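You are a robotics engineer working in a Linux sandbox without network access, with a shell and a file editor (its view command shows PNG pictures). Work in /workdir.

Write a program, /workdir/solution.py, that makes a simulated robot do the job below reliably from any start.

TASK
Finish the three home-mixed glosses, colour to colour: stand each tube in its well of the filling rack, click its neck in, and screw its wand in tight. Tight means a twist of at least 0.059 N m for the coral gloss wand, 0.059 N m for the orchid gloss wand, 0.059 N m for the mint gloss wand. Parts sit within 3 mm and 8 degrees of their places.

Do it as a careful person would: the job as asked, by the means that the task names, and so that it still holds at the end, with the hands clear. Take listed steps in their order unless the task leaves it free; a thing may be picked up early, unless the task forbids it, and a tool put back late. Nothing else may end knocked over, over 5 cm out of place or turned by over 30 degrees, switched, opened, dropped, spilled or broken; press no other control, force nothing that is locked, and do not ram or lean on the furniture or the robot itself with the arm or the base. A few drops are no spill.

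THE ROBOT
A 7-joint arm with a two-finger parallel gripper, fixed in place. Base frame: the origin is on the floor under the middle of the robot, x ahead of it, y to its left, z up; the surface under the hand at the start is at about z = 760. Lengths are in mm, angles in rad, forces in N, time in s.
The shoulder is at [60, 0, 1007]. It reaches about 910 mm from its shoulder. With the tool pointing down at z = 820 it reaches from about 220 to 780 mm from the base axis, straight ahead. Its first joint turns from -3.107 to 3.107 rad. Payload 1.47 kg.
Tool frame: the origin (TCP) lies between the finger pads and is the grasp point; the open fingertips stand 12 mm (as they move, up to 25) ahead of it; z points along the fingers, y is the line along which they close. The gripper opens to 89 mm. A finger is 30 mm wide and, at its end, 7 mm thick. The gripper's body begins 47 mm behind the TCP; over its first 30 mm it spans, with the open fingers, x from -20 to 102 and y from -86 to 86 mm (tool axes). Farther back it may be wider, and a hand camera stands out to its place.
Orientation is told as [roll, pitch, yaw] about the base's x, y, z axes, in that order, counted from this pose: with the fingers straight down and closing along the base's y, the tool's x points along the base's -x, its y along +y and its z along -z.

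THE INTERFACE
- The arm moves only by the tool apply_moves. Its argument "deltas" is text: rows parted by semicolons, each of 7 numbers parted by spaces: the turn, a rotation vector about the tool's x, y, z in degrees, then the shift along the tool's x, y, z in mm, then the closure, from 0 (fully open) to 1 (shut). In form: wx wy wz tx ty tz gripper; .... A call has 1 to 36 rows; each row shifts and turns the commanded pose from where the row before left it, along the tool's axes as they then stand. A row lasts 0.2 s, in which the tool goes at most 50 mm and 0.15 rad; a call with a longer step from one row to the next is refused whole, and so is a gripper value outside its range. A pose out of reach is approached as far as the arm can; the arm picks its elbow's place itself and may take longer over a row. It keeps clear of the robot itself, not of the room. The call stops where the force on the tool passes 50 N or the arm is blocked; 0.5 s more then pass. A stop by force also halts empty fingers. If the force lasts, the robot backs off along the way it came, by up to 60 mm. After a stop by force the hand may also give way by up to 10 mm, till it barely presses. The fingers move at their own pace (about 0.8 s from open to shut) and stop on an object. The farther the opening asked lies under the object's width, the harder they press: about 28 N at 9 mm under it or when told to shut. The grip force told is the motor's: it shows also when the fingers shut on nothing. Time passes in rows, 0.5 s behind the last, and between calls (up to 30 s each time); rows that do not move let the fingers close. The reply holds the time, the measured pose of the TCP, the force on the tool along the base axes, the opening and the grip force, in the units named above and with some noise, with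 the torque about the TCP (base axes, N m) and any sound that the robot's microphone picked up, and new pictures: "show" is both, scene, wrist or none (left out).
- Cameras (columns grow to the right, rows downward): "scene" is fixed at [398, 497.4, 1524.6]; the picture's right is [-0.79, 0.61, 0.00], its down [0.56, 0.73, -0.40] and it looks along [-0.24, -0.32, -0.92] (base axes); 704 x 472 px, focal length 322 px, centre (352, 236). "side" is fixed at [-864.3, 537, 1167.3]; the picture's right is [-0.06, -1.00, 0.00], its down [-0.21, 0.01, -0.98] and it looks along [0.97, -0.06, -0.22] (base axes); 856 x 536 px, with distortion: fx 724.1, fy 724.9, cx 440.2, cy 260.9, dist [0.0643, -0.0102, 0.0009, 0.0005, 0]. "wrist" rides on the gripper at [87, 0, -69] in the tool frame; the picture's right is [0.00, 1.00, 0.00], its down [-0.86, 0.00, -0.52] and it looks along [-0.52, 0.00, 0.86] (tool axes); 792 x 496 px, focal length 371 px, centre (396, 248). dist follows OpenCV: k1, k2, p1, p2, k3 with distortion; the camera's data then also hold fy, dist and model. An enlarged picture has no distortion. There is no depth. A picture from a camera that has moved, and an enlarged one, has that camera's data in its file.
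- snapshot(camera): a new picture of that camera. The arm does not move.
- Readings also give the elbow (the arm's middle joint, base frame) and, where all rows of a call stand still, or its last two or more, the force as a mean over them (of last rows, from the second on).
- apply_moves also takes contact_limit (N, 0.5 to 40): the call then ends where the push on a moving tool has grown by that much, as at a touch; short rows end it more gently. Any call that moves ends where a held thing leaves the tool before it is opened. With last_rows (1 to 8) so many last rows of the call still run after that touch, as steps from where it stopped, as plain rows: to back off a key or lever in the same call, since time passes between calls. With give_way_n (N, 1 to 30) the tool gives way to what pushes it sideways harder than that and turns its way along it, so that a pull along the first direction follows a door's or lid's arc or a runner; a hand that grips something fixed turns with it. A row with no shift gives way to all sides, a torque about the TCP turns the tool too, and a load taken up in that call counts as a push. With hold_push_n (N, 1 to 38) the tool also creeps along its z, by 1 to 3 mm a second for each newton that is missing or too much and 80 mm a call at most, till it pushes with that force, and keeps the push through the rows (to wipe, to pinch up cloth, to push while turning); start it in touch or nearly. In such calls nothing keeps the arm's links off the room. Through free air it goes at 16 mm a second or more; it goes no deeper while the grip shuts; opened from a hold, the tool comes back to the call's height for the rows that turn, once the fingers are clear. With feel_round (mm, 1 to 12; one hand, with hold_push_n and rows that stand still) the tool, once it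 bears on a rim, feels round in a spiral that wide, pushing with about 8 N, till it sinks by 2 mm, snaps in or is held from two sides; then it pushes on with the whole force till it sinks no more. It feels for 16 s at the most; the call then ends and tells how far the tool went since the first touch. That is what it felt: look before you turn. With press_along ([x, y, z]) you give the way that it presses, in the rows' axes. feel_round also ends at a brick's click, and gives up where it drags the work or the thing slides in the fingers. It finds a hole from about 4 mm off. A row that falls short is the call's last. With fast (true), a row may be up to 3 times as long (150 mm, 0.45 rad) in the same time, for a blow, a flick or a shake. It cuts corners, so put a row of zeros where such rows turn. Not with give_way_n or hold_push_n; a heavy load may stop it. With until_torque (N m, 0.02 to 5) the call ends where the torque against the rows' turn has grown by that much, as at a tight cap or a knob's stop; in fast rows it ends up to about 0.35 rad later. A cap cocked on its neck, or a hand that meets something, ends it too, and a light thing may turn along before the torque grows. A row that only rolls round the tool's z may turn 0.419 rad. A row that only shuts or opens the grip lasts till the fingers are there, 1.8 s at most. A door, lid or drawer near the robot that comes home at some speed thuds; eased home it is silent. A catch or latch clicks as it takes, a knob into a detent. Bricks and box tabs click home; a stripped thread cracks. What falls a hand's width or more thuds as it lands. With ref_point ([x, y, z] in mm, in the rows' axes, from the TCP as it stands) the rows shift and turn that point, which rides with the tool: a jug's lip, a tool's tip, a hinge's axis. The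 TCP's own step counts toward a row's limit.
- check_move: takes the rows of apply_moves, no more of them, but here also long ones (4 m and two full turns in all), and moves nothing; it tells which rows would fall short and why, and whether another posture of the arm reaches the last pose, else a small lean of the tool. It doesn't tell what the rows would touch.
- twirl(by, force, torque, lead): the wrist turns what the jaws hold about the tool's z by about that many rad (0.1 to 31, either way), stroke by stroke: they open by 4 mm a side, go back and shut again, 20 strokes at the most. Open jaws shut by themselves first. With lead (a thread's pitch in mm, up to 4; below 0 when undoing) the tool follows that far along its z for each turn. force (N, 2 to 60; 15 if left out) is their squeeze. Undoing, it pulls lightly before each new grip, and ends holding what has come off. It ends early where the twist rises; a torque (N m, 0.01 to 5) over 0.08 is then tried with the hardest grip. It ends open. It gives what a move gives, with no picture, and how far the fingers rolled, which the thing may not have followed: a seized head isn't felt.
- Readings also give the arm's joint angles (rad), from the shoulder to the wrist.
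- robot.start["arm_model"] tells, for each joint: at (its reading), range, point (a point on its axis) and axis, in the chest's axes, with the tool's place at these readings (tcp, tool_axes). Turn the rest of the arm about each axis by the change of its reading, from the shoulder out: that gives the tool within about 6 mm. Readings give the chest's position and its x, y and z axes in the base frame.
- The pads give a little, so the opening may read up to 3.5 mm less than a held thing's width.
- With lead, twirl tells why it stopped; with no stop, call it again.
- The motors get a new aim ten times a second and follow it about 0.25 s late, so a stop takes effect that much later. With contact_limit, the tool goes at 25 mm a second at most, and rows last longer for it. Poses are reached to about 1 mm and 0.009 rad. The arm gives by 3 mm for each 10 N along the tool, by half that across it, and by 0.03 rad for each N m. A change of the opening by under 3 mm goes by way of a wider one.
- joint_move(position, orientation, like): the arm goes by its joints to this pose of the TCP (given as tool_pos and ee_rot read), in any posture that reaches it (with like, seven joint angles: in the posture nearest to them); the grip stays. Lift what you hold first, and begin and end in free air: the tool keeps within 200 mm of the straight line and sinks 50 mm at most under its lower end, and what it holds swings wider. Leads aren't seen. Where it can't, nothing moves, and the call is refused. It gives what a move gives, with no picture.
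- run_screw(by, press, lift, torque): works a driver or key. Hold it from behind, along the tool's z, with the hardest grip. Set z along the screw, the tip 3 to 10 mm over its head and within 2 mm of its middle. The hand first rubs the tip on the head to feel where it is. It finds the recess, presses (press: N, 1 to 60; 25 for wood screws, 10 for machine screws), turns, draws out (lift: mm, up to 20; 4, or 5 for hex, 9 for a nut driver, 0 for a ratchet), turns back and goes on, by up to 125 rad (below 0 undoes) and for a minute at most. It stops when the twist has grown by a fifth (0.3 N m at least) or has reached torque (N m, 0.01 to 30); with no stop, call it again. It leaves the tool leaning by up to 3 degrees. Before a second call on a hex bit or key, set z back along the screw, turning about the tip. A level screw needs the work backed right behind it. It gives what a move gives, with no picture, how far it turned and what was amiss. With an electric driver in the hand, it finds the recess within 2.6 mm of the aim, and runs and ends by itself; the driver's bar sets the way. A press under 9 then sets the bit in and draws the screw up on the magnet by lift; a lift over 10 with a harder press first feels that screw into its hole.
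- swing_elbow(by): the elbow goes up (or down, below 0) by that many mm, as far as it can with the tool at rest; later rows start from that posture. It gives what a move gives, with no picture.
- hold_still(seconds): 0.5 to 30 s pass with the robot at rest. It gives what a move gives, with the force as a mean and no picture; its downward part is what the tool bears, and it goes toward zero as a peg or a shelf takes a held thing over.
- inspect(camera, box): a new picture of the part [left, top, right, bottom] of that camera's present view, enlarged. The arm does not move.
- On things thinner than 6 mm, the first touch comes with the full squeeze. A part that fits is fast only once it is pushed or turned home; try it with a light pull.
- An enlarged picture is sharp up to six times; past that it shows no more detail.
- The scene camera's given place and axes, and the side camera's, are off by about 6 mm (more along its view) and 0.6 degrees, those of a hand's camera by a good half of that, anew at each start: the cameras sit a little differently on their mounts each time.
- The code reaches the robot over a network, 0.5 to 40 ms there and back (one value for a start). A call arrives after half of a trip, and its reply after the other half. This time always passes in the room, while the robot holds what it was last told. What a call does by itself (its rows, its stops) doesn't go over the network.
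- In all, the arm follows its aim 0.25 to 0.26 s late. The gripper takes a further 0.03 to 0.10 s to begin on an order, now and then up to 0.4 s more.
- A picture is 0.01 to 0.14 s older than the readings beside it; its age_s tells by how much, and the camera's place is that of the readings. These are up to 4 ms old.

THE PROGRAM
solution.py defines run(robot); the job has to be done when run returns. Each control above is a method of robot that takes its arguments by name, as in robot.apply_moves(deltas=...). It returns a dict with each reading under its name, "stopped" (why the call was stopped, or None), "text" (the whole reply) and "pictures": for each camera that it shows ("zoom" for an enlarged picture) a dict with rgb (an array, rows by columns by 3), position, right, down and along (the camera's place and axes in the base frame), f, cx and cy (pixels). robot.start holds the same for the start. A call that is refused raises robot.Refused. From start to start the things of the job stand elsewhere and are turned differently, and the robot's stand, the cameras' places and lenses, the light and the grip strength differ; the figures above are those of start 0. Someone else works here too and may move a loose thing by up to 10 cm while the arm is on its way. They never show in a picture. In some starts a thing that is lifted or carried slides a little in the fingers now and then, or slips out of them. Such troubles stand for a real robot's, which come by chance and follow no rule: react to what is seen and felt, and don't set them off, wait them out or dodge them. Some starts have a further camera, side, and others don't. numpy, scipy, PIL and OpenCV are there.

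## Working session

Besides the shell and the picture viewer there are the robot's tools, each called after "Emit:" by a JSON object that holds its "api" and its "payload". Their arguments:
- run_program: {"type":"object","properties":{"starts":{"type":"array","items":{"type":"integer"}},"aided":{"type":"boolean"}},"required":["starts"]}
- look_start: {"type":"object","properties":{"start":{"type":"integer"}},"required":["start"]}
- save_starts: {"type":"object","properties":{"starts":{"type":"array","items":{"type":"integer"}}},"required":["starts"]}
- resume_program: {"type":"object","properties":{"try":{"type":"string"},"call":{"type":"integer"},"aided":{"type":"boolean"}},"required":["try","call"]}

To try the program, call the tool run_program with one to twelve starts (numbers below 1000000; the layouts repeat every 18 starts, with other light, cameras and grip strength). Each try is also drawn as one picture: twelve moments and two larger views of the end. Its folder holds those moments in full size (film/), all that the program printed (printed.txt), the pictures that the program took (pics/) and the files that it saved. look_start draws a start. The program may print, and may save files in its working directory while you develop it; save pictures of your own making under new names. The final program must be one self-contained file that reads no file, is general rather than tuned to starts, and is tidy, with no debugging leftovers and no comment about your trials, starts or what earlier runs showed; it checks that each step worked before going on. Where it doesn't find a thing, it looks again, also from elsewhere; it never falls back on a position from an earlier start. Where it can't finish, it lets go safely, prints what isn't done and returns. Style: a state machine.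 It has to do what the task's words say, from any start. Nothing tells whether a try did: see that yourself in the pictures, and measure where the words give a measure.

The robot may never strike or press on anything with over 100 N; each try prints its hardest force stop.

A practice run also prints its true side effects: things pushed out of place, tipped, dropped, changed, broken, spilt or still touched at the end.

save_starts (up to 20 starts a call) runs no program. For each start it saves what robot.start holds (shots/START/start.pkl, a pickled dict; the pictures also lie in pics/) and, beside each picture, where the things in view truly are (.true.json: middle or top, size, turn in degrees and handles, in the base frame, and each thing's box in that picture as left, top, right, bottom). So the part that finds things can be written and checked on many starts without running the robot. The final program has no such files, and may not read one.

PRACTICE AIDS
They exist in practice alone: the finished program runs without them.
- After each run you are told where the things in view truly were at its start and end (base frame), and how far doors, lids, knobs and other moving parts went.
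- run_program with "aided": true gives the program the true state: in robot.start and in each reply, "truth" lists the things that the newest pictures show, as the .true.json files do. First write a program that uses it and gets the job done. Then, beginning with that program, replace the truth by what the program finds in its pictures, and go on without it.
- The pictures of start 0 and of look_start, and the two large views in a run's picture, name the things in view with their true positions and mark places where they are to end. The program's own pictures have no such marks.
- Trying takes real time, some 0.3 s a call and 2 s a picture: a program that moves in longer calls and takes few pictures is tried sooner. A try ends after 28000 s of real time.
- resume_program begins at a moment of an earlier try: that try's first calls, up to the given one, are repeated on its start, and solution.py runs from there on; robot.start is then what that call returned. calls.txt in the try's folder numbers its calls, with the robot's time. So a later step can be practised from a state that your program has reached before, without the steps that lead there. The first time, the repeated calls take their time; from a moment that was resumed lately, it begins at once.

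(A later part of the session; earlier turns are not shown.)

```bash
cd /workdir; cat dev/p_view.py dev/p_solid.py dev/p_things.py
```

```text
class View:
    """A picture of the hand camera; mount is the camera's shift and turn from its nominal seat."""

    def __init__(self, picture, tool_place, tool_axes, mount):
        self.rgb = picture["rgb"].astype(np.float32)
        self.focal = picture["f"]
        self.middle = np.array([picture["cx"], picture["cy"]]) - 0.5
        self.tool_place, self.tool_axes = tool_place, tool_axes
        self.remount(mount)
        hue = cv2.cvtColor(self.rgb / 255, cv2.COLOR_RGB2HSV)[..., 0]
        chroma = self.rgb.max(axis=2) - self.rgb.min(axis=2)
        self.channels = {colour: chroma * np.clip(2 - np.abs(wrap(hue - middle, 360)) / half, 0, 1)
                         for colour, (middle, half) in HUES.items()}
        self.channels["tint"] = np.max(list(self.channels.values()), axis=0)
        self.channels["light"] = self.rgb[..., 1].copy()
        self.channels["white"] = self.rgb.min(axis=2)

    def remount(self, mount):
        self.place = self.tool_place + self.tool_axes @ (CAMERA_PLACE + mount[:3])
        self.axes = self.tool_axes @ CAMERA_AXES @ Rotation.from_rotvec(mount[3:]).as_matrix()

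    def project(self, points):
        seen = (points - self.place) @ self.axes
        return seen[..., :2] / np.maximum(seen[..., 2:], 1.0) * self.focal + self.middle

    def rays(self, pixels):
        slopes = (pixels - self.middle) / self.focal
        return np.concatenate([slopes, np.ones_like(slopes[..., :1])], axis=-1) @ self.axes.T

    def on_plane(self, pixels, z):
        rays = self.rays(pixels)
        return self.place + rays * ((z - self.place[2]) / rays[..., 2])[..., None]

    def read(self, channel, points):
        """The channel's values at a two-dimensional array of points; NaN outside the picture."""
        return lookup(self.channels[channel], self.project(points))


def lookup(image, pixels, extend=False):
    border = cv2.BORDER_REPLICATE if extend else cv2.BORDER_CONSTANT
    return cv2.remap(image, pixels.astype(np.float32), None, cv2.INTER_LINEAR, None, border, [np.nan] * 4)


def contrast(inner, outer):
    """From -1 to 1: how clearly the inner value exceeds the outer one."""
    return np.nan_to_num(np.clip((inner - outer) / (0.3 * (inner + outer) + 8), -1, 1))


@dataclass
class Pose:
    """Something upright: the middle of its top, and its turn about the vertical."""
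    top: np.ndarray
    yaw: float

    def at(self, local):
        return self.top + np.asarray(local, float) @ turn("z", self.yaw).T

    def local(self, points):
        return (points - self.top) @ turn("z", self.yaw)


@dataclass
class Outline:
    """A level edge of a thing, across which a channel falls in the direction of the normals."""
    channel: str
    points: np.ndarray
    normals: np.ndarray

    @classmethod
    def rectangle(cls, channel, middle, length, width, count=8, sign=1):
        points, normals = [], []
        for along, across, run, half in ((0, 1, length, width / 2), (1, 0, width, length / 2)):
            for side, share in itertools.product((-1, 1), np.linspace(-0.38, 0.38, count)):
                points.append(middle + np.eye(3)[along] * share * run + np.eye(3)[across] * side * half)
                normals.append(np.eye(3)[across] * side * sign)
        return cls(channel, np.array(points), np.array(normals))

    @classmethod
    def circle(cls, channel, middle, diameter, count=32, sign=1):
        angles = np.arange(count) * 2 * np.pi / count
        normals = np.c_[np.cos(angles), np.sin(angles), np.zeros(count)]
        return cls(channel, middle + normals * diameter / 2, normals * sign)


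def scan(view, outlines, guess, radius, swing, cell=2.5, turn_step=3 * DEG):
    """Tries all places within radius and turns within swing of the guess; gives the best and its score."""
    half = int(radius / cell)
    rim = int(max(np.linalg.norm(o.points[:, :2], axis=1).max() for o in outlines) / cell) + 3
    steps = np.arange(-half - rim, half + rim + 1) * cell
    grid = np.stack(np.meshgrid(steps, steps, [0.0], indexing="ij"), axis=-1)[:, :, 0] + guess.top
    maps = [1.7 * np.log(13 + lookup(view.channels[o.channel], view.project(grid + UP * o.points[0, 2]), True))
            for o in outlines]
    size, best, most = 2 * half + 1, guess, -1.0
    for yaw in guess.yaw + turn_step * np.arange(-round(swing / turn_step), round(swing / turn_step) + 1):
        total, spin = np.zeros((size, size), np.float32), turn("z", yaw)[:2].T
        for outline, image in zip(outlines, maps):
            inner, outer = (np.rint((outline.points + side * 1.3 * cell * outline.normals)[::2] @ spin / cell)
                            .astype(int) + rim for side in (-1, 1))
            for (i, j), (k, m) in zip(inner, outer):
                total += np.clip(image[i:i + size, j:j + size] - image[k:k + size, m:m + size], -1, 1)
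        total /= sum(len(o.points[::2]) for o in outlines)
        if total.max() > most:
            i, j = np.unravel_index(total.argmax(), total.shape)
            best, most = Pose(grid[i + rim, j + rim], yaw), float(total.max())
    return best, most


@dataclass
class Trace:
    """The pixels at which a view shows the edges of some outlines."""
    view: View
    pixels: np.ndarray
    points: np.ndarray
    normals: np.ndarray
    share: float

    @classmethod
    def follow(cls, view, outlines, pose, reach):
        offsets, found = np.linspace(-reach, reach, 61), []
        for outline in outlines:
            across = pose.at(outline.points[:, None] + offsets[:, None] * outline.normals[:, None])
            values = cv2.GaussianBlur(view.read(outline.channel, across), (0, 0), 2.5, sigmaY=0.01)
            fall = np.nan_to_num(-np.gradient(values, axis=1))
            rows, peak = np.arange(len(fall)), fall[:, 1:-1].argmax(axis=1) + 1
            before, top, after = (fall[rows, peak + k] for k in (-1, 0, 1))
            fine = np.clip((after - before) / (2 * (2 * top - before - after) + 1e-6), -1, 1)
            edge = outline.points + (offsets[peak] + fine * reach / 30)[:, None] * outline.normals
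            clear = contrast(values[rows, np.maximum(peak - 15, 0)], values[rows, np.minimum(peak + 15, 60)]) > 0.3
            found.append((view.project(pose.at(edge))[clear], outline.points[clear], outline.normals[clear]))
        pixels, points, normals = (np.concatenate(column) for column in zip(*found))
        return cls(view, pixels, points, normals, len(pixels) / sum(len(o.points) for o in outlines))

    def misses(self, pose):
        seen = pose.local(self.view.on_plane(self.pixels, pose.top[2] + self.points[:, 2]))
        return ((seen - self.points) * self.normals).sum(axis=1)

    def agreement(self, pose, tolerance=0.7):
        return self.share * np.mean(np.abs(self.misses(pose)) < tolerance) if self.share else 0.0


def fit(view, outlines, pose, reaches=(3.0, 2.0, 1.5)):
    """Refines a pose on the outlines' edges; gives it with the share of the edges that agree."""
    for reach in reaches:
        trace = Trace.follow(view, outlines, pose, reach)
        if trace.share < 0.2:
            return pose, 0.0

        def moved(x, start=pose):
            return Pose(start.top + [x[0], x[1], 0], start.yaw + x[2] / 50)

        pose = moved(least_squares(lambda x: np.r_[trace.misses(moved(x)), 0.02 * x], np.zeros(3),
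                                   loss="soft_l1", f_scale=0.2, max_nfev=25).x)
    return pose, trace.agreement(pose)


def calibrate(views, outlines, pose):
    """The camera's mounting error and the pose with which all views of one thing agree best."""
    traces = []
    for view in views:
        rough = scan(view, outlines, pose, 20, 3 * DEG, cell=1.5, turn_step=DEG)[0]
        traces.append(Trace.follow(view, outlines, fit(view, outlines, rough)[0], 2.0))

    def apply(x):
        for view in views:
            view.remount(np.r_[x[:3], x[3:6] / 300])
        return Pose(pose.top + x[6:9], pose.yaw + x[9] / 100)

    def misses(x):
        trial = apply(x)
        return np.concatenate([trace.misses(trial) - x[10] for trace in traces] + [0.01 * x])

    x = least_squares(misses, np.zeros(11), method="lm", max_nfev=200).x
    x = least_squares(misses, x, loss="soft_l1", f_scale=0.15, max_nfev=30).x
    pose = apply(x)
    return np.r_[x[:3], x[3:6] / 300], pose, min(trace.agreement(pose) for trace in traces)


@dataclass
class Prism:
    """A piece of a part: a square with rounded corners about the part's axis, between two heights."""
    width: float
    corner: float
    top: float
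    bottom: float
    opaque: bool = True

    def contains(self, points, margin=0.0):
        beyond = np.maximum(np.abs(points[..., :2]) - self.width / 2 + self.corner, 0)
        return ((np.linalg.norm(beyond, axis=-1) < self.corner + margin)
                & (points[..., 2] < self.top + margin) & (points[..., 2] > self.bottom - margin))

    def edges(self, eye, spacing):
        """Points on the edges that an eye sees, and the edges' directions."""
        angles = (np.arange(4)[:, None] * 90 + np.linspace(0.1, 89.9, 9)).ravel() * DEG
        outward = np.c_[np.cos(angles), np.sin(angles), np.zeros(len(angles))]
        ring = np.sign(outward) * (self.width / 2 - self.corner) + outward * self.corner
        sides = np.roll(ring, -1, axis=0) - ring
        lengths = np.linalg.norm(sides, axis=1)
        facing = (np.cross(sides, UP) * (eye - ring)).sum(axis=1) > 0
        marks = np.arange(spacing / 2, lengths.sum(), spacing)
        side = np.searchsorted(lengths.cumsum(), marks)
        runs = sides[side] / lengths[side, None]
        around = ring[side] + runs * (marks - lengths.cumsum()[side] + lengths[side])[:, None]
        points, directions = [], []
        for z, open_to_eye in {self.top: eye[2] > self.top, self.bottom: eye[2] < self.bottom}.items():
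            seen = facing[side] | open_to_eye | (self.top == self.bottom)
            points.append(around[seen] + z * UP)
            directions.append(runs[seen])
        for corner in ring[facing != np.roll(facing, 1)]:
            points.append(corner + np.arange(self.bottom + spacing / 2, self.top, spacing)[:, None] * UP)
            directions.append(np.tile(UP, (len(points[-1]), 1)))
        return np.vstack(points), np.vstack(directions)


@dataclass
class Placement:
    """A part in any posture: the middle of its top, and its axes (z runs from its foot to its top)."""
    top: np.ndarray
    axes: np.ndarray

    @classmethod
    def upright(cls, pose):
        return cls(pose.top, turn("z", pose.yaw))

    def at(self, local):
        return self.top + np.asarray(local, float) @ self.axes.T

    def local(self, points):
        return (points - self.top) @ self.axes

    def carried(self, place, axes):
        """This placement, given in a frame, as it is when that frame stands at place with these axes."""
        return Placement(place + axes @ self.top, axes @ self.axes)

    def seen_from(self, place, axes):
        return Placement((self.top - place) @ axes, axes.T @ self.axes)


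def visible_edges(prisms, eye, spacing=2.5):
    points, directions = map(np.vstack, zip(*(prism.edges(eye, spacing) for prism in prisms)))
    toward = (eye - points) / np.linalg.norm(eye - points, axis=1, keepdims=True)
    sight = points[:, None] + np.arange(1.0, 40.0, 1.5)[:, None] * toward[:, None]
    hidden = np.any([prism.contains(sight, -0.3).any(axis=1) for prism in prisms if prism.opaque], axis=0)
    return points[~hidden], directions[~hidden]


def edge_tensor(view, blur):
    """Per pixel, the products xx, xy and yy of the colour gradients, per width of the blur."""
    image = cv2.GaussianBlur(np.log(view.rgb + 25), (0, 0), blur)
    across, down = (cv2.Sobel(image, cv2.CV_32F, *order, scale=blur / 8) for order in ((1, 0), (0, 1)))
    return np.dstack([(a * b).sum(axis=2) for a, b in ((across, across), (across, down), (down, down))])


def edge_scores(view, tensor, prisms, guess, tops, axes):
    """For each placement (tops, axes) near the guess: how well its edges lie on edges of the picture."""
    points, directions = visible_edges(prisms, guess.local(view.place))
    world = tops[:, None] + points @ axes.transpose(0, 2, 1)
    pixels = view.project(world)
    run = view.project(world + directions @ axes.transpose(0, 2, 1)) - pixels
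    x, y = np.moveaxis(run / (np.linalg.norm(run, axis=2, keepdims=True) + 1e-6), 2, 0)
    xx, xy, yy = np.moveaxis(np.nan_to_num(lookup(tensor, pixels)), 2, 0)
    crossing = np.sqrt(np.maximum(xx * y * y - 2 * xy * x * y + yy * x * x, 0))
    running = np.sqrt(np.maximum(xx * x * x + 2 * xy * x * y + yy * y * y, 0))
    return ((crossing - running) / (crossing + running + 0.06)).mean(axis=1)


def settle(views, prisms, guess, pivot, spread, blurs=(0.8, 0.4, 0.2), draws=4000):
    """The placement near the guess that best fits the views' edges, with its score.

    spread holds the expected shifts along, and turns about, the part's axes; it turns about pivot.
    """
    generator, spread = np.random.default_rng(0), np.array(spread, float)

    def placements(steps):
        axes = guess.axes @ Rotation.from_rotvec(steps[:, 3:] * spread[3:]).as_matrix()
        return guess.at(pivot + steps[:, :3] * spread[:3]) - axes @ pivot, axes

    steps, best = generator.normal(size=(draws, 6)), guess
    for blur in blurs:
        tensors = [edge_tensor(v, max(0.8, blur * v.focal / np.linalg.norm(v.place - guess.top))) for v in views]
        for _ in range(4):
            tops, axes = placements(steps)
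            scores = np.mean([edge_scores(v, t, prisms, best, tops, axes) for v, t in zip(views, tensors)], axis=0)
            order = np.argsort(0.002 * (steps ** 2).sum(axis=1) - scores)[:40]
            best, score, elite = Placement(tops[order[0]], axes[order[0]]), scores[order[0]], steps[order]
            first, second, third = generator.integers(len(elite), size=(3, 600))
            mixed = elite[first // 2] + generator.uniform(0.2, 0.8, (600, 1)) * (elite[second] - elite[third])
            steps = np.vstack([elite, mixed + generator.normal(size=mixed.shape) * 0.08 * blur])
    return best, float(score)


@dataclass(eq=False)
class Fixture:
    name: str
    size: tuple
    outlines: list


@dataclass(eq=False)
class Kind:
    """What the parts of one kind have in common."""
    name: str
    fixture: Fixture  # holds the parts at first
    homes: list       # the middles of their tops there
    length: float
    sink: float       # how far the foot goes into the mouth that takes it
    grip: float       # height of the TCP over the top, when gripped from above
    push: float       # force to seat it
    face: tuple       # width, depth under the top and roundness of the coloured face seen from above
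    prisms: list

    def outlines(self, colour):
        width, depth, is_round = self.face
        if is_round:
            return [Outline.circle(colour, -depth * UP, width)]
        return [Outline.rectangle(colour, -depth * UP, width, width)]


BOX_CORNERS = np.array(list(itertools.product((-0.5, 0.5), (-0.5, 0.5), (-1.0, 0.0))))
SLOTS = (-1, 0, 1)
LABELS = [np.array([62.0 * k, -20.0, 0.0]) for k in SLOTS]
WELLS = [np.array([62.0 * k, 9.0, 0.0]) for k in SLOTS]
TUBE_HOMES = [np.array([56.0 * k, 28.0, 48.0]) for k in SLOTS]
NECK_HOMES = [np.array([56.0 * k, -28.0, 20.0]) for k in SLOTS]
WAND_HOMES = [np.array([56.0 * k, 0.0, 38.0]) for k in SLOTS]
LABEL_OUTLINES = [Outline.rectangle("tint", label, 52, 22) for label in LABELS]

RACK = Fixture("rack", (200, 70, 34), LABEL_OUTLINES + [
    Outline.rectangle("light", well, 24, 24, count=2, sign=-1) for well in WELLS])
BOARD = Fixture("tube board", (170, 105, 16), [Outline.rectangle("light", np.zeros(3), 170, 105, count=16)] + [
    Outline.rectangle("tint", home - 9 * UP, 22, 22, count=2) for home in NECK_HOMES])
BLOCK = Fixture("wand block", (170, 60, 62), [Outline.rectangle("light", np.zeros(3), 170, 60, count=16)] + [
    Outline.circle("tint", home, 21, count=12) for home in WAND_HOMES])

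TUBE = Kind("tube", BOARD, TUBE_HOMES, 58, 26, 3, 8, (15, 14.2, False), [
    Prism(21.65, 1.7, -0.3, -58, False), Prism(17.4, 0.5, 0, 0, False), Prism(15, 1.7, -14.2, -55.2)])
NECK = Kind("neck", BOARD, NECK_HOMES, 28, 8, 7, 15, (22, 9.2, False), [
    Prism(12.4, 6.2, -0.2, -9.3), Prism(10.3, 5.15, -0.2, -0.2, False), Prism(22, 2.3, -9.2, -19.9),
    Prism(14.4, 0.5, -20, -28)])
WAND = Kind("wand", BLOCK, WAND_HOMES, 90, 55, 0, 6, (20.7, 0.5, True), [
    Prism(20.5, 10.25, -0.3, -38.8), Prism(3.5, 1.75, -38.8, -88)])
KINDS = (TUBE, NECK, WAND)

THREAD_LEAD, THREAD_TRAVEL = 2.0, 5.0
TIGHT_TWIST = 0.059


@dataclass(eq=False)
class Part:
    kind: Kind
    colour: str
    home: np.ndarray
    placement: Placement
    stray: bool = False
    done: bool = False
    setbacks: int = 0

    def __str__(self):
        return f"the {self.colour} {self.kind.name}"


def colours_at(view, points):
    """Which of the three points shows which colour: a dict from the colour to the point's index."""
    steps = np.arange(-6.0, 7.0, 2.0)
    patches = np.array(points)[:, None] + np.array(list(itertools.product(steps, steps, [0.0])))
    amounts = np.array([np.nan_to_num(view.read(colour, patches)).mean(axis=1) for colour in HUES])
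    order = max(itertools.permutations(range(3)), key=lambda o: amounts[range(3), o].sum())
    return dict(zip(HUES, order))
```

```bash
cd /workdir; cat dev/p_job.py; cat dev/hook.py; cat dev/x2.py; cat dev/common.py
```

```text
class State(Enum):
    SURVEY = auto()
    CALIBRATE = auto()
    CHOOSE = auto()
    LOCATE = auto()
    SEARCH = auto()
    GRASP = auto()
    CARRY = auto()
    INSERT = auto()
    FASTEN = auto()
    REGROUP = auto()
    PARK = auto()
    END = auto()


class Job:
    """The state machine. Each state is the method of its name and returns the next state."""

    MOST_SETBACKS = 8
    OPEN_WIDTH = 38.0
    # Turn and lean of the tool in degrees, distance, and shift along the rack.
    CALIBRATION_VIEWS = ((90, 22, 280, 0), (0, 24, 260, 0), (0, 24, 260, -130), (0, 24, 260, 130), (0, -3, 240, 0),
                         (0, 42, 250, 0), (-90, -15, 290, 0), (-90, 25, 280, 0))

    def __init__(self, robot):
        self.robot = robot
        self.arm = Arm(robot)
        self.eye = Eye(robot, self.arm)
        self.table = 760.0
        self.poses = {}     # of the fixtures
        self.wells = {}     # colour -> its well on the rack
        self.mouths = {}    # colour -> pose of the opening that takes its next part
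        self.parts = []
        self.part = None    # the one being worked on
        self.held = None    # its placement in the tool frame
        self.clicked = False

    def run(self):
        state = State.SURVEY
        while state is not State.END:
            try:
                state = getattr(self, state.name.lower())()
            except (Setback, self.robot.Refused) as setback:
                print(f"{state.name.lower()}, {self.part or 'setting up'}: {setback}")
                state = State.REGROUP

    # What is known of the table.

    def boxes(self):
        """The things in the way, each as (placement of its top, size)."""
        fixtures = [(Placement.upright(pose), fixture.size) for fixture, pose in self.poses.items()]
        parts = [(p.placement, (22, 22, p.kind.length)) for p in self.parts if not (p is self.part and self.held)]
        return fixtures + parts

    def skyline(self, start, end, margin):
        """The height of the highest thing within margin of the way from start to end."""
        way = np.linspace(start, end, 60)
        highest = self.table
        for placement, size in self.boxes():
            corners = placement.at(BOX_CORNERS * size)
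            outline = cv2.convexHull(corners[:, :2].astype(np.float32))
            if any(cv2.pointPolygonTest(outline, point[:2].tolist(), True) > -margin for point in way):
                highest = max(highest, corners[:, 2].max())
        return highest

    def floor(self, start, end):
        """The lowest safe height of the empty hand on a way."""
        return max(self.skyline(start, end, 90), self.table + 40) + FINGER_REACH + 20

    def travel(self, place, yaw, lean):
        """Takes the empty hand to a pose, over all that stands on the table."""
        arm = self.arm
        floor = self.floor(arm.place, place)
        if arm.place[2] < floor:
            arm.go(at_height(arm.place, floor), settle=0)
        arm.go(at_height(place, max(place[2], floor)), yaw, lean, settle=2)
        if place[2] < floor:
            arm.go(place, step=20, settle=2)

    def look_from(self, point, yaw, distance, radius=None, lean=Eye.OVERHEAD_LEAN):
        place = self.eye.vantage(point, yaw, lean, distance)
        while place[2] < self.floor(place, place):
            distance += 10
            place = self.eye.vantage(point, yaw, lean, distance)
        self.travel(place, yaw, lean)
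        return self.eye.look(point, radius) if radius else self.eye.look()

    def front_yaw(self, pose):
        """The tool's yaw that is square to a pose and has the camera on the far side."""
        return self.arm.easy_yaw(pose.top, pose.yaw - np.pi / 2, np.pi)

    def find_fixture(self, fixture, guess, radius):
        """Looks down on a fixture and notes its pose; gives the view, or None if it is not there."""
        for distance, reach in ((260, 15), (260 + 2 * radius, radius), (260, 15)):
            view = self.look_from(guess.top, self.front_yaw(guess), distance, 95 if reach == 15 else None)
            pose, score = scan(view, fixture.outlines, guess, reach, reach * 0.4 * DEG)
            if score > 0.6:
                guess, agreement = fit(view, fixture.outlines, pose, (4.0, 3.0, 2.0))
                if reach == 15 and agreement > 0.5:
                    self.poses[fixture] = guess
                    return view
        return None

    def see_upright(self, part, pose, radius=8):
        """Looks straight down on a part that should stand near a pose; gives its pose or None."""
        view = self.look_from(pose.top, self.front_yaw(pose), 180, 45)
        outlines = part.kind.outlines(part.colour)
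        swing = 0 if part.kind is WAND else 15 * DEG
        seen, agreement = fit(view, outlines, scan(view, outlines, pose, radius, swing, cell=1.0)[0], (2.0, 1.5))
        return seen if agreement > 0.6 else None

    def seat(self, part):
        """Where the part's top stands once it is set into its mouth."""
        mouth = self.mouths[part.colour]
        return Pose(mouth.top + (part.kind.length - part.kind.sink) * UP, mouth.yaw)

    # The states.

    def survey(self):
        """Sweeps the camera over the table until the rack, the board and the block are found."""
        arm, start = self.arm, self.arm.bearing(self.arm.place)
        spots = [(start + k * 30 * DEG, reach) for reach in (590, 470, 690) for k in range(-4, 5)]
        scores = dict.fromkeys((RACK, BOARD, BLOCK), 0.7)
        while spots and min(scores.values()) < 0.85:
            middle = np.mean([arm.bearing(pose.top) for pose in self.poses.values()] or [start])
            spots.sort(key=lambda s: abs(s[0] - middle) + 0.1 * abs(s[0]) + abs(s[1] - 590) / 110)
            bearing, reach = spots.pop(0)
            point = at_height(Arm.SHOULDER + reach * turn("z", bearing)[:, 0], self.table)
            view = self.look_from(point, bearing - np.pi, 490)
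            for fixture in [f for f in scores if scores[f] < 0.92]:
                guess = Pose(point + fixture.size[2] * UP, 0.0)
                pose, score = scan(view, fixture.outlines, guess, 330, np.pi, cell=3.0, turn_step=4 * DEG)
                if score > scores[fixture]:
                    self.poses[fixture], scores[fixture] = pose, score
        if len(self.poses) < 3:
            raise Setback("the rack, the tube board or the wand block is not to be seen")
        return State.CALIBRATE

    def calibrate(self):
        """Finds the camera's true seat from views of the rack's labels, and which colour is where."""
        rack, views = self.poses[RACK], []
        for swing, lean, distance, aside in self.CALIBRATION_VIEWS:
            yaw, lean = self.front_yaw(rack) + swing * DEG, lean * DEG
            place = self.eye.vantage(rack.at([aside, -20, 0]), yaw, lean, distance)
            if self.arm.reaches(place, yaw, lean):
                self.travel(place, yaw, lean)
                views.append(self.eye.look(rack.at([0, -20, 0]), 105 if swing else 85))
        mount, rack, agreement = calibrate(views, LABEL_OUTLINES, rack)
        if agreement < 0.6 or len(views) < 5:
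            raise Setback("the views of the rack do not agree")
        self.eye.mount, self.poses[RACK], self.table = mount, rack, rack.top[2] - RACK.size[2]
        for colour, slot in colours_at(views[1], rack.at(LABELS)).items():
            self.wells[colour] = WELLS[slot]
            self.mouths[colour] = Pose(rack.at(WELLS[slot]), rack.yaw)
        parts = []
        for fixture in (BLOCK, BOARD):
            rough = self.poses[fixture]
            view = self.find_fixture(fixture, Pose(at_height(rough.top, self.table + fixture.size[2]), rough.yaw), 120)
            if view is None:
                raise Setback(f"the {fixture.name} is gone")
            pose = self.poses[fixture]
            for kind in [k for k in KINDS if k.fixture is fixture]:
                for colour, slot in colours_at(view, pose.at(kind.homes) - kind.face[1] * UP).items():
                    home = kind.homes[slot]
                    parts.append(Part(kind, colour, home, Placement.upright(Pose(pose.at(home), pose.yaw))))
        self.parts = sorted(parts, key=lambda part: KINDS.index(part.kind))
        return State.CHOOSE

    def choose(self):
        """Takes the next part: all tubes, then all necks, then all wands."""
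        failed = {p.colour for p in self.parts if not p.done and p.setbacks > self.MOST_SETBACKS}
        self.part = next((p for p in self.parts if not p.done and p.colour not in failed), None)
        return State.LOCATE if self.part else State.PARK

    def locate(self):
        """Measures the part where it belongs at first; the fixture may have been moved."""
        part, fixture = self.part, self.part.kind.fixture
        for second_look in (False, True):
            if second_look and self.find_fixture(fixture, self.poses[fixture], 120) is None:
                break
            home = self.poses[fixture]
            pose = self.see_upright(part, Pose(home.at(part.home), home.yaw))
            if pose:
                part.placement = Placement.upright(pose)
                return State.GRASP
        return State.SEARCH

    def search(self):
        raise Setback("it is not to be seen")

    def grasp(self):
        arm, part = self.arm, self.part
        top, axes = part.placement.top, part.placement.axes
        yaw = self.front_yaw(Pose(top, np.arctan2(axes[1, 0], axes[0, 0])))
        rise = part.kind.length
        for lean in np.arange(0, 30, 3) * DEG:
            place = top + (part.kind.grip - 15) * UP - 15 * tool_axes(yaw, lean)[:, 2]
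            if arm.reaches(place, yaw, lean) and arm.reaches(place + (rise + 20) * UP, yaw, lean):
                break
        arm.set_opening(self.OPEN_WIDTH)
        self.travel(at_height(place, top[2] + FINGER_REACH + 8), yaw, lean)
        if not arm.move(place, step=8, contact_limit=4):
            raise Setback("the fingers met something on the way down")
        arm.send(arm.still_rows(1))
        planned = part.placement.seen_from(arm.measured_place, arm.measured_axes)
        if not 18 < arm.set_opening(0) < 25:
            raise Setback("the grip does not hold it")
        tilt = np.arctan2(planned.axes[0, 2], -planned.axes[2, 2])
        self.held = Placement(planned.top * [1, 0, 1], tool_axes(0, tilt).T)
        return State.CARRY

    def holding_pose(self, top, yaw):
        """The tool's place and lean that hold the part upright with its top at this point."""
        lean = np.arctan2(self.held.axes[0, 2], -self.held.axes[2, 2])
        return top - tool_axes(yaw, lean) @ self.held.top, lean

    def carry(self):
        arm, kind, seat = self.arm, self.part.kind, self.seat(self.part)
        yaw = self.front_yaw(seat)
        over, lean = self.holding_pose(seat.top + (kind.sink + 12) * UP, yaw)
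        hang = over[2] - self.mouths[self.part.colour].top[2] - 12
        height = max(over[2], self.skyline(arm.place, over, 40) + hang + 15)
        arm.go(at_height(arm.place, height), step=15, settle=0)
        arm.go(at_height(over, height), yaw, lean, step=25, settle=0)
        arm.go(over, step=15, settle=2)
        return State.INSERT

    def see_held(self):
        """Measures the part in the fingers, in case it has slid."""
        arm, kind = self.arm, self.part.kind
        expected = self.held.carried(arm.measured_place, arm.measured_axes)
        middle = -kind.length / 2 * UP
        view = self.eye.look(expected.at(middle * 0.8), 14 + 0.3 * kind.length)
        pivot = expected.local(arm.measured_place + 15 * arm.measured_axes[:, 2])
        _, staying = settle([view], kind.prisms, expected, pivot, [0.25, 0.3, 0.3, 0.003, 0.004, 0.005], draws=600)
        lower = Placement(expected.top - 3 * UP, expected.axes)
        seen, sliding = settle([view], kind.prisms, lower, pivot, [0.6, 0.3, 5.0, 0.003, 0.035, 0.005])
        if sliding > staying + 0.04 and np.linalg.norm(seen.at(middle) - expected.at(middle)) > 1.5:
            self.held = seen.seen_from(view.tool_place, view.tool_axes)
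            self.held.top[1] = 0.0

    def insert(self):
        arm, kind, seat = self.arm, self.part.kind, self.seat(self.part)
        self.see_held()
        seated, lean = self.holding_pose(seat.top, arm.yaw)
        arm.go(seated + (kind.sink + 4) * UP, lean=lean, step=10, settle=2)
        if not 18 < arm.reading["opening"] < 25:
            raise Setback("it has slipped out")
        arm.move(seated - 5 * UP, step=3, contact_limit=kind.push)
        self.clicked = "snap" in str(arm.reading.get("heard"))
        if not self.clicked and arm.measured_place[2] > seated[2] + 2.0:
            arm.press(kind.push, feel_round=4)
            self.clicked = "snap" in str(arm.reading.get("heard"))
            if not self.clicked and arm.measured_place[2] > seated[2] + 3.0:
                arm.go(at_height(arm.place, seated[2] + kind.sink + 12), step=10, settle=2)
                raise Setback("it does not go in")
        arm.set_opening(self.OPEN_WIDTH)
        self.held, self.part.placement = None, Placement.upright(seat)
        arm.go(arm.place + 35 * UP, step=15, settle=0)
        return State.FASTEN

    def touch_top(self, pose, force):
        """Sets the shut fingertips on a part's top; gives the height at which they bear."""
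        arm = self.arm
        self.travel(pose.top + (FINGER_REACH + 12) * UP, self.front_yaw(pose), 0.0)
        arm.set_opening(0)
        arm.move(pose.top + (FINGER_REACH - 8) * UP, step=2, contact_limit=force)
        height = arm.measured_place[2] - FINGER_REACH + 0.3 * arm.reading["ft_force"][2]
        arm.go(pose.top + (FINGER_REACH + 12) * UP, settle=0)
        arm.set_opening(self.OPEN_WIDTH)
        return height

    def screw(self, pose):
        """Turns the wand home; gives the twist that it then withstands."""
        arm, yaw = self.arm, self.front_yaw(pose)
        self.travel(pose.top + (FINGER_REACH + 8) * UP, yaw, 0.0)
        if not arm.move(pose.top, step=8, contact_limit=4):
            raise Setback("the fingers met something on the way down")
        arm.set_opening(0)
        arm.reading = self.robot.twirl(by=22, lead=THREAD_LEAD, torque=1.3 * TIGHT_TWIST)
        arm.adopt_measured_pose()
        arm.set_opening(self.OPEN_WIDTH)
        arm.go(at_height(pose.top, arm.place[2]), yaw, 0.0, settle=2)
        rest = arm.mean_twist()
        arm.set_opening(16)
        arm.move(arm.place, yaw - 14 * DEG)
        twist = arm.mean_twist() - rest
        arm.set_opening(self.OPEN_WIDTH)
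        arm.go(arm.place + 35 * UP, step=15, settle=0)
        return twist

    def fasten(self):
        """Checks that the part stands in its mouth, and makes it fast."""
        part, seat = self.part, self.seat(self.part)
        pose = self.see_upright(part, seat)
        if pose is None or np.linalg.norm(pose.top - seat.top) > 2.5:
            raise Setback("it does not stand in its place")
        if part.kind is NECK:
            height = self.touch_top(pose, 3 if self.clicked else 25)
            if abs(height - seat.top[2]) > 1.2:
                raise Setback("it has not clicked in")
        if part.kind is WAND:
            twist = self.screw(pose)
            pose = Pose(pose.top - THREAD_TRAVEL * UP, pose.yaw)
            if abs(self.touch_top(pose, 3) - pose.top[2]) > 1.2 or twist < 1.3 * TIGHT_TWIST:
                raise Setback("it is not tight")
        part.done, part.placement, self.mouths[part.colour] = True, Placement.upright(pose), pose
        return State.CHOOSE

    def regroup(self):
        """After a setback: goes on with what is held, or frees the hand and looks again."""
        if self.part is None:
            return State.PARK
        self.part.setbacks += 3
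        if self.held and 18 < self.arm.reading["opening"] < 25 and self.part.setbacks <= self.MOST_SETBACKS:
            return State.CARRY
        self.held = None
        self.arm.set_opening(self.OPEN_WIDTH)
        return State.CHOOSE

    def park(self):
        self.arm.move(at_height(self.arm.place, self.table + 230))
        left = [str(part) for part in self.parts if not part.done]
        print("Not done: " + ", ".join(left) if left else "All three glosses are finished.")
        return State.END


def run(robot):
    Job(robot).run()


import pickle, time, traceback
class Spy:
    def __init__(s, robot):
        s.r=robot; s.start=robot.start; s.Refused=robot.Refused; s.T={}; s.n=0; s.log=open('log.txt','w'); s.tag=''; s.note(robot.start)
    def P(s,*x): print(*x,file=s.log,flush=True)
    def note(s,rep):
        for t in rep.get('truth') or []:
            o=s.T.get(t['name'])
            if o and 'gloss' not in t['name'] and (np.linalg.norm(np.subtract(o['centre'],t['centre']))>1.5): s.P('   !!MOVED',t['name'],o['centre'],t['centre'],o['yaw'],t['yaw'])
            s.T[t['name']]=t
    def __getattr__(s,name):
        f=getattr(s.r,name)
        def call(**k):
            rep=f(**k); s.note(rep); s.n+=1
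            if name in('snapshot','inspect'):
                p=rep['pictures'].get('zoom') or rep['pictures'][k['camera']]
                src=rep if 'tool_pos' in rep else s.job.arm.reading
                pickle.dump(dict(pic=p,rep={a:b for a,b in src.items() if a!='pictures'},T=dict(s.T),truth=rep.get('truth'),mount=s.job.eye.mount,held=s.job.held and (s.job.held.top,s.job.held.axes)),open(f'{s.n:03d}_{s.tag}.pkl','wb'))
                pass
            elif name!='hold_still':
                o={a:b for a,b in k.items() if a!='deltas'}
                if o or rep.get('stopped') or rep.get('heard') or 'out of reach' in rep['text']:
                    s.P(f'  #{s.n}',name,o,'t',rep.get('time'),rep.get('tool_pos'),'F',rep.get('ft_force'),'op',rep.get('opening'),rep.get('heard') or '',(rep.get('stopped') or '').replace('the force on the tool changed by as much as was asked','TOUCH').split(';')[0][:90], ' | '.join(l for l in rep['text'].split('\n') if ':' not in l[:20] and not l.startswith('joints allow'))[:300] if ('feel_round' in o or name=='twirl' or 'out of reach' in rep['text']) else '')
            return rep
        return call
def fmt(x):
    if isinstance(x,Pose): return f'Pose({np.round(x.top,2)},{x.yaw/DEG:.1f})'
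    if isinstance(x,Placement): return f'Pl({np.round(x.top,1)},ax{np.round(x.axes[:,2],3)})'
    if isinstance(x,tuple): return '('+', '.join(map(fmt,x))+')'
    if isinstance(x,(float,np.floating)): return f'{x:.3f}'
    if isinstance(x,np.ndarray): return str(np.round(x,4))
    if isinstance(x,View): return 'view'
    return str(x)
def run(robot):
    np.set_printoptions(suppress=True)
    spy=Spy(robot); job=Job(spy); spy.job=job; G=globals()
    def true(): 
        t=job.part and spy.T.get(f'{job.part.colour} gloss {job.part.kind.name}')
        return f"true {t['centre']} top {t['foot_top_z'][1]} yaw {t['yaw']} tilt {t['tilt']}" if t else ''
    def wrap_(f,name,state=False):
        def g(*a,**k):
            if state:
                spy.tag=f"{name}_{job.part.kind.name}_{job.part.colour}" if job.part else name; spy.P(spy.tag,'t',job.arm.reading['time'],'#',spy.n)
            try: r=f(*a,**k)
            except Setback as e:
                if state: spy.P('  SETBACK',e)
                raise
            if not state: spy.P('   ',name,fmt(r),true() if name in('see_upright','see_held','touch_top') else '',fmt(job.held) if name=='see_held' else '')
            return r
        return g
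    for st in State:
        if hasattr(job,st.name.lower()): setattr(job,st.name.lower(),wrap_(getattr(job,st.name.lower()),st.name.lower(),True))
    for n in ('see_upright','see_held','touch_top','screw'): setattr(job,n,wrap_(getattr(job,n),n))
    for n in ('scan','fit','settle','calibrate'): G.setdefault('_'+n,G[n]); G[n]=wrap_(G['_'+n],n)
    if 'tweak' in G: tweak(job,spy)
    try: job.run()
    except Exception: spy.P(traceback.format_exc()); raise
def tweak(job,spy):
    a=job.arm; P=spy.P; rng=np.random.default_rng(int(a.place[0]*10))
    if 'side' in spy.start['pictures'] and abs(a.place[0]-35)<3:
        c=spy.start['pictures']['side']; p0=a.place.copy()
        for yaw,w in ((0,38),(0,22),(0,70),(-90,38)):
            a.set_opening(w); a.go(p0,yaw*DEG,0,settle=2); spy.tag=f'hand{yaw}_{w}'
            q=np.array([c['right'],c['down'],c['along']])@(p0+[0,0,90]-c['position']); u,v=q[:2]/q[2]*724+[440,261]
            spy.inspect(camera='side',box=[int(u-190),max(0,int(v-119)),int(u+190),max(0,int(v-119))+238])
    def carry():
        kind,seat=job.part.kind,job.seat(job.part); yaw=job.front_yaw(seat); nm=f'{job.part.colour} gloss {kind.name}'
        over,lean=job.holding_pose(seat.top+(kind.sink+12)*UP,yaw)
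        foot=dict(tube=838,neck=845,wand=870)[kind.name]; h=foot+kind.length+kind.grip
        a.go(at_height(a.place,h),step=15,settle=0); f=rng.uniform(.05,.9); end=a.place+f*(at_height(over,h)-a.place)
        n=int(np.linalg.norm(end-a.place)/25)+1; d=a.axes.T@(end-a.place)/n
        a.send([[0,0,0,*d,1]]*n+[[0,0,0,*d,.7]]*2); a.adopt_measured_pose(); job.held=None; a.set_opening(60); a.go(at_height(a.place,960))
        spy.tag=f'wide_{kind.name}_{job.part.colour}'; drop=at_height(end,775); job.look_from(drop,a.easy_yaw(drop),380); t=spy.T[nm]; c=np.array(t['centre'],float); P('DROP',nm,np.round(drop),t)
        n=0
        for sw,ln in ((0,22.6),(90,-8),(-90,-8),(0,50),(0,-8)):
            y=a.easy_yaw(c)+sw*DEG
            if a.reaches(job.eye.vantage(c,y,ln*DEG,230),y,ln*DEG):
                spy.tag=f'stray_{kind.name}_{job.part.colour}'; job.look_from(c,y,200,60 if kind is WAND else 45,ln*DEG); n+=1
                if n==4: break
        job.part.placement=Placement(c+25*UP,np.eye(3)); job.part.done=True
        return State.CHOOSE
    job.carry=carry
    def search(): job.part.done=True; return State.CHOOSE
    job.search=search
import pickle,glob,time,sys
for _f in ('p_head','p_view','p_solid','p_things'): exec(open(f'/workdir/dev/{_f}.py').read())
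np.set_printoptions(precision=2,suppress=True,linewidth=170)
def L(p): return pickle.load(open(sorted(glob.glob(p))[0],'rb'))
def mk(d,m=np.zeros(6)):
    r=d['rep']; return View(d['pic'],np.array(r['tool_pos'],float),turn('xyz',r['ee_rot'])@TOOL_DOWN,m)
def draw(v,prisms,pl,im=None,c=(255,255,0),r=1):
    im=v.rgb.astype('u1').copy() if im is None else im
    for u in v.project(pl.at(visible_edges(prisms,pl.local(v.place),1.5)[0])): cv2.circle(im,tuple(np.rint(u*8).astype(int).tolist()),8*r,c,-1,cv2.LINE_AA,3)
    return im
def sheet(ims,cols,W,out='m.png'):
    ims=[cv2.resize(i,(W,int(i.shape[0]*W/i.shape[1])),interpolation=cv2.INTER_AREA) for i in ims]
    H=max(i.shape[0] for i in ims); M=np.zeros((H*((len(ims)+cols-1)//cols),W*cols,3),'u1')
    for i,im in enumerate(ims): M[i//cols*H:i//cols*H+im.shape[0],i%cols*W:i%cols*W+W]=im
    cv2.imwrite(out,M[...,::-1])
def bright(im,g=.65): return (255*(im/255.)**g).astype('u1')
LEN=dict(tube=58,neck=28,wand=90)
```

```bash
cd /workdir; for s in 0 8 10; do echo == $s; grep -v "^    \(scan\|fit\|settle\)" runs/013_start$s/log.txt | cut -c1-420 | grep -n -i "reach\|DROP\|SETBACK" | head -24; done
```

```text
== 0
9:DROP coral gloss tube [221. 500. 775.] {'name': 'coral gloss tube', 'centre': [223.0, 498.0, 789.0], 'size': [22.0, 22.0, 58.0], 'yaw': -2.0, 'tilt': 0, 'foot_top_z': [760.0, 818.0]}
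15:DROP orchid gloss tube [251. 486. 775.] {'name': 'orchid gloss tube', 'centre': [301.0, 551.0, 771.0], 'size': [22.0, 22.0, 58.0], 'yaw': -131.0, 'tilt': 90, 'foot_top_z': [760.0, 782.0]}
21:DROP mint gloss tube [124. 561. 775.] {'name': 'mint gloss tube', 'centre': [189.0, 640.0, 789.0], 'size': [22.0, 22.0, 58.0], 'yaw': 121.0, 'tilt': 180, 'foot_top_z': [760.0, 818.0]}
27:  SETBACK the fingers met something on the way down
34:  SETBACK the fingers met something on the way down
41:DROP coral gloss neck [224. 476. 775.] {'name': 'coral gloss neck', 'centre': [294.0, 523.0, 772.0], 'size': [22.0, 22.0, 28.0], 'yaw': 54.0, 'tilt': 115, 'foot_top_z': [756.0, 788.0]}
47:DROP orchid gloss neck [203. 468. 775.] {'name': 'orchid gloss neck', 'centre': [170.0, 412.0, 772.0], 'size': [22.0, 22.0, 28.0], 'yaw': -83.0, 'tilt': 115, 'foot_top_z': [756.0, 788.0]}
53:DROP mint gloss neck [123. 521. 775.] {'name': 'mint gloss neck', 'centre': [131.0, 521.0, 790.0], 'size': [22.0, 22.0, 28.0], 'yaw': -26.0, 'tilt': 0, 'foot_top_z': [776.0, 804.0]}
60:DROP coral gloss wand [420. 324. 775.] {'name': 'coral gloss wand', 'centre': [382.0, 342.0, 799.0], 'size': [21.0, 21.0, 90.0], 'yaw': -107.0, 'tilt': 80, 'foot_top_z': [778.0, 821.0]}
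68:DROP orchid gloss wand [392. 346. 775.] {'name': 'orchid gloss wand', 'centre': [507.0, 492.0, 771.0], 'size': [21.0, 21.0, 90.0], 'yaw': 38.0, 'tilt': 90, 'foot_top_z': [759.0, 782.0]}
70:  #284 apply_moves {} t 401.6 [485.8, 471.6, 872.2] F [-0.6, -0.7, 0.0] op 59.5   out of reach, approached as far as the arm can: row 7 (row 7: joint 1 at its end (1 is at the shoulder); short by 4.0 mm and 0.122 rad)
74:  #286 apply_moves {} t 403.3 [486.6, 470.6, 885.9] F [-0.3, -1.2, 0.4] op 37.9   out of reach, approached as far as the arm can: row 1 (row 1: joint 1 at its end (1 is at the shoulder); short by 20.0 mm and 0.0 rad)
75:  SETBACK the move stopped short (out of reach)
79:  #288 apply_moves {} t 404.8 [487.4, 469.7, 896.2] F [-0.4, -0.4, 0.5] op 37.9   out of reach, approached as far as the arm can: row 1 (row 1: joint 1 at its end (1 is at the shoulder); short by 10.0 mm and 0.0 rad)
80:  SETBACK the move stopped short (out of reach)
87:DROP mint gloss wand [485. 268. 775.] {'name': 'mint gloss wand', 'centre': [489.0, 486.0, 771.0], 'size': [21.0, 21.0, 90.0], 'yaw': -150.0, 'tilt': 90, 'foot_top_z': [756.0, 785.0]}
89:  #311 apply_moves {} t 433.1 [471.4, 466.8, 874.3] F [-0.1, -0.8, 0.9] op 59.8   out of reach, approached as far as the arm can: row 8 (row 8: joint 1 at its end (1 is at the shoulder); short by 4.0 mm and 0.122 rad)
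93:  #313 apply_moves {} t 435.1 [473.3, 465.4, 891.1] F [1.1, 0.1, 0.1] op 37.8   out of reach, approached as far as the arm can: row 1 (row 1: joint 1 at its end (1 is at the shoulder); short by 16.0 mm and 0.0 rad)
94:  SETBACK the move stopped short (out of reach)
98:  #315 apply_moves {} t 436.6 [473.7, 464.3, 898.5] F [0.2, -0.5, -1.3] op 37.8   out of reach, approached as far as the arm can: row 1 (row 1: joint 1 at its end (1 is at the shoulder); short by 6.0 mm and 0.0 rad)
99:  SETBACK the move stopped short (out of reach)
103:  #317 apply_moves {} t 438.1 [475.2, 463.9, 910.1] F [0.1, -0.1, 0.1] op 37.8   out of reach, approached as far as the arm can: row 1 (row 1: joint 1 at its end (1 is at the shoulder); short by 19.0 mm and 0.0 rad)
== 8
9:DROP coral gloss tube [322. 616. 775.] {'name': 'coral gloss tube', 'centre': [353.0, 554.0, 771.0], 'size': [22.0, 22.0, 58.0], 'yaw': -102.0, 'tilt': 90, 'foot_top_z': [760.0, 782.0]}
15:DROP orchid gloss tube [443. 494. 775.] {'name': 'orchid gloss tube', 'centre': [550.0, 625.0, 771.0], 'size': [22.0, 22.0, 58.0], 'yaw': -13.0, 'tilt': 90, 'foot_top_z': [760.0, 782.0]}
21:DROP mint gloss tube [462. 477. 775.] {'name': 'mint gloss tube', 'centre': [490.0, 432.0, 805.0], 'size': [22.0, 22.0, 58.0], 'yaw': -81.0, 'tilt': 90, 'foot_top_z': [794.0, 816.0]}
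27:DROP coral gloss neck [388. 528. 775.] {'name': 'coral gloss neck', 'centre': [396.0, 524.0, 808.0], 'size': [22.0, 22.0, 28.0], 'yaw': -48.0, 'tilt': 0, 'foot_top_z': [794.0, 822.0]}
33:DROP orchid gloss neck [245. 631. 775.] {'name': 'orchid gloss neck', 'centre': [288.0, 650.0, 782.0], 'size': [22.0, 22.0, 28.0], 'yaw': 83.0, 'tilt': 89, 'foot_top_z': [766.0, 797.0]}
39:DROP mint gloss neck [423. 487. 775.] {'name': 'mint gloss neck', 'centre': [432.0, 483.0, 808.0], 'size': [22.0, 22.0, 28.0], 'yaw': -50.0, 'tilt': 0, 'foot_top_z': [794.0, 822.0]}
44:  #206 apply_moves {} t 291.8 [589.8, 271.3, 921.7] F [-0.3, -0.4, -0.3] op 37.5   out of reach, approached as far as the arm can: row 3 (row 3: joint 6 at its end (1 is at the shoulder); short by 14.0 mm and 0.087 rad)
45:  SETBACK the move stopped short (out of reach)
51:  #212 apply_moves {} t 297.2 [591.1, 269.8, 924.0] F [0.1, 0.2, -0.3] op 37.5   out of reach, approached as far as the arm can: row 3 (row 3: the arm is stretched; short by 14.0 mm and 0.087 rad)
52:  SETBACK the move stopped short (out of reach)
58:  #218 apply_moves {} t 302.4 [589.9, 272.5, 923.6] F [-1.3, -0.6, -0.3] op 37.5   out of reach, approached as far as the arm can: row 2 (row 2: the arm is stretched; short by 3.0 mm and 0.017 rad)
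59:  SETBACK the move stopped short (out of reach)
63:  #220 apply_moves {} t 304.0 [598.5, 263.0, 926.0] F [-0.2, -0.2, 0.4] op 37.5   out of reach, approached as far as the arm can: row 1 (row 1: joint 6 at its end (1 is at the shoulder); short by 30.0 mm and 0.035 rad)
64:  SETBACK the move stopped short (out of reach)
68:  #222 apply_moves {} t 305.5 [614.0, 247.2, 928.0] F [0.7, 0.8, -0.4] op 37.5   out of reach, approached as far as the arm can: row 1 (row 1: joint 6 at its end (1 is at the shoulder); short by 13.0 mm and 0.017 rad)
69:  SETBACK the move stopped short (out of reach)
73:  #224 apply_moves {} t 307.0 [615.8, 244.0, 928.0] F [-1.1, -0.1, 0.9] op 37.5   out of reach, approached as far as the arm can: row 1 (row 1: joint 6 at its end (1 is at the shoulder); short by 23.0 mm and 0.035 rad)
74:  SETBACK the move stopped short (out of reach)
80:  #230 apply_moves {} t 311.9 [630.9, 227.6, 933.6] F [-0.4, 1.5, -0.7] op 37.5   out of reach, approached as far as the arm can: row 1 (row 1: the arm is stretched; short by 8.0 mm and 0.052 rad)
81:  SETBACK the move stopped short (out of reach)
85:  #232 apply_moves {} t 313.4 [630.4, 227.1, 933.6] F [0.3, -0.6, -0.6] op 37.5   out of reach, approached as far as the arm can: row 1 (row 1: the arm is stretched; short by 2.0 mm and 0.105 rad)
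86:  SETBACK the move stopped short (out of reach)
90:  #234 apply_moves {} t 314.9 [629.2, 226.8, 933.5] F [-0.8, 0.0, -0.3] op 37.5   out of reach, approached as far as the arm can: row 1 (row 1: the arm is stretched; short by 1.0 mm and 0.105 rad)
91:  SETBACK the move stopped short (out of reach)
== 10
9:DROP coral gloss tube [324. 468. 775.] {'name': 'coral gloss tube', 'centre': [384.0, 430.0, 805.0], 'size': [22.0, 22.0, 58.0], 'yaw': -120.0, 'tilt': 90, 'foot_top_z': [794.0, 816.0]}
15:DROP orchid gloss tube [379. 421. 775.] {'name': 'orchid gloss tube', 'centre': [293.0, 355.0, 771.0], 'size': [22.0, 22.0, 58.0], 'yaw': -149.0, 'tilt': 90, 'foot_top_z': [760.0, 782.0]}
21:DROP mint gloss tube [398. 393. 775.] {'name': 'mint gloss tube', 'centre': [402.0, 390.0, 823.0], 'size': [22.0, 22.0, 58.0], 'yaw': -24.0, 'tilt': 0, 'foot_top_z': [794.0, 852.0]}
27:DROP coral gloss neck [314. 455. 775.] {'name': 'coral gloss neck', 'centre': [322.0, 453.0, 808.0], 'size': [22.0, 22.0, 28.0], 'yaw': -26.0, 'tilt': 0, 'foot_top_z': [794.0, 822.0]}
33:DROP orchid gloss neck [200. 501. 775.] {'name': 'orchid gloss neck', 'centre': [164.0, 555.0, 787.0], 'size': [22.0, 22.0, 28.0], 'yaw': 171.0, 'tilt': 90, 'foot_top_z': [776.0, 798.0]}
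39:DROP mint gloss neck [403. 379. 775.] {'name': 'mint gloss neck', 'centre': [378.0, 367.0, 806.0], 'size': [22.0, 22.0, 28.0], 'yaw': -12.0, 'tilt': 118, 'foot_top_z': [790.0, 822.0]}
45:DROP coral gloss wand [486. 329. 775.] {'name': 'coral gloss wand', 'centre': [442.0, 368.0, 827.0], 'size': [21.0, 21.0, 90.0], 'yaw': -137.0, 'tilt': 90, 'foot_top_z': [812.0, 841.0]}
51:DROP orchid gloss wand [560. 232. 775.] {'name': 'orchid gloss wand', 'centre': [469.0, 137.0, 771.0], 'size': [21.0, 21.0, 90.0], 'yaw': 79.0, 'tilt': 90, 'foot_top_z': [759.0, 783.0]}
58:DROP mint gloss wand [476. 324. 775.] {'name': 'mint gloss wand', 'centre': [170.0, 54.0, 11.0], 'size': [21.0, 21.0, 90.0], 'yaw': 14.0, 'tilt': 90, 'foot_top_z': [-4.0, 25.0]}
59:  #277 apply_moves {} t 397.7 [200.9, 98.2, 940.4] F [0.4, -0.3, -1.2] op 59.9   out of reach, approached as far as the arm can: row 9 (row 9: the arm would meet the robot's body; short by 35.0 mm and 0.017 rad)
```

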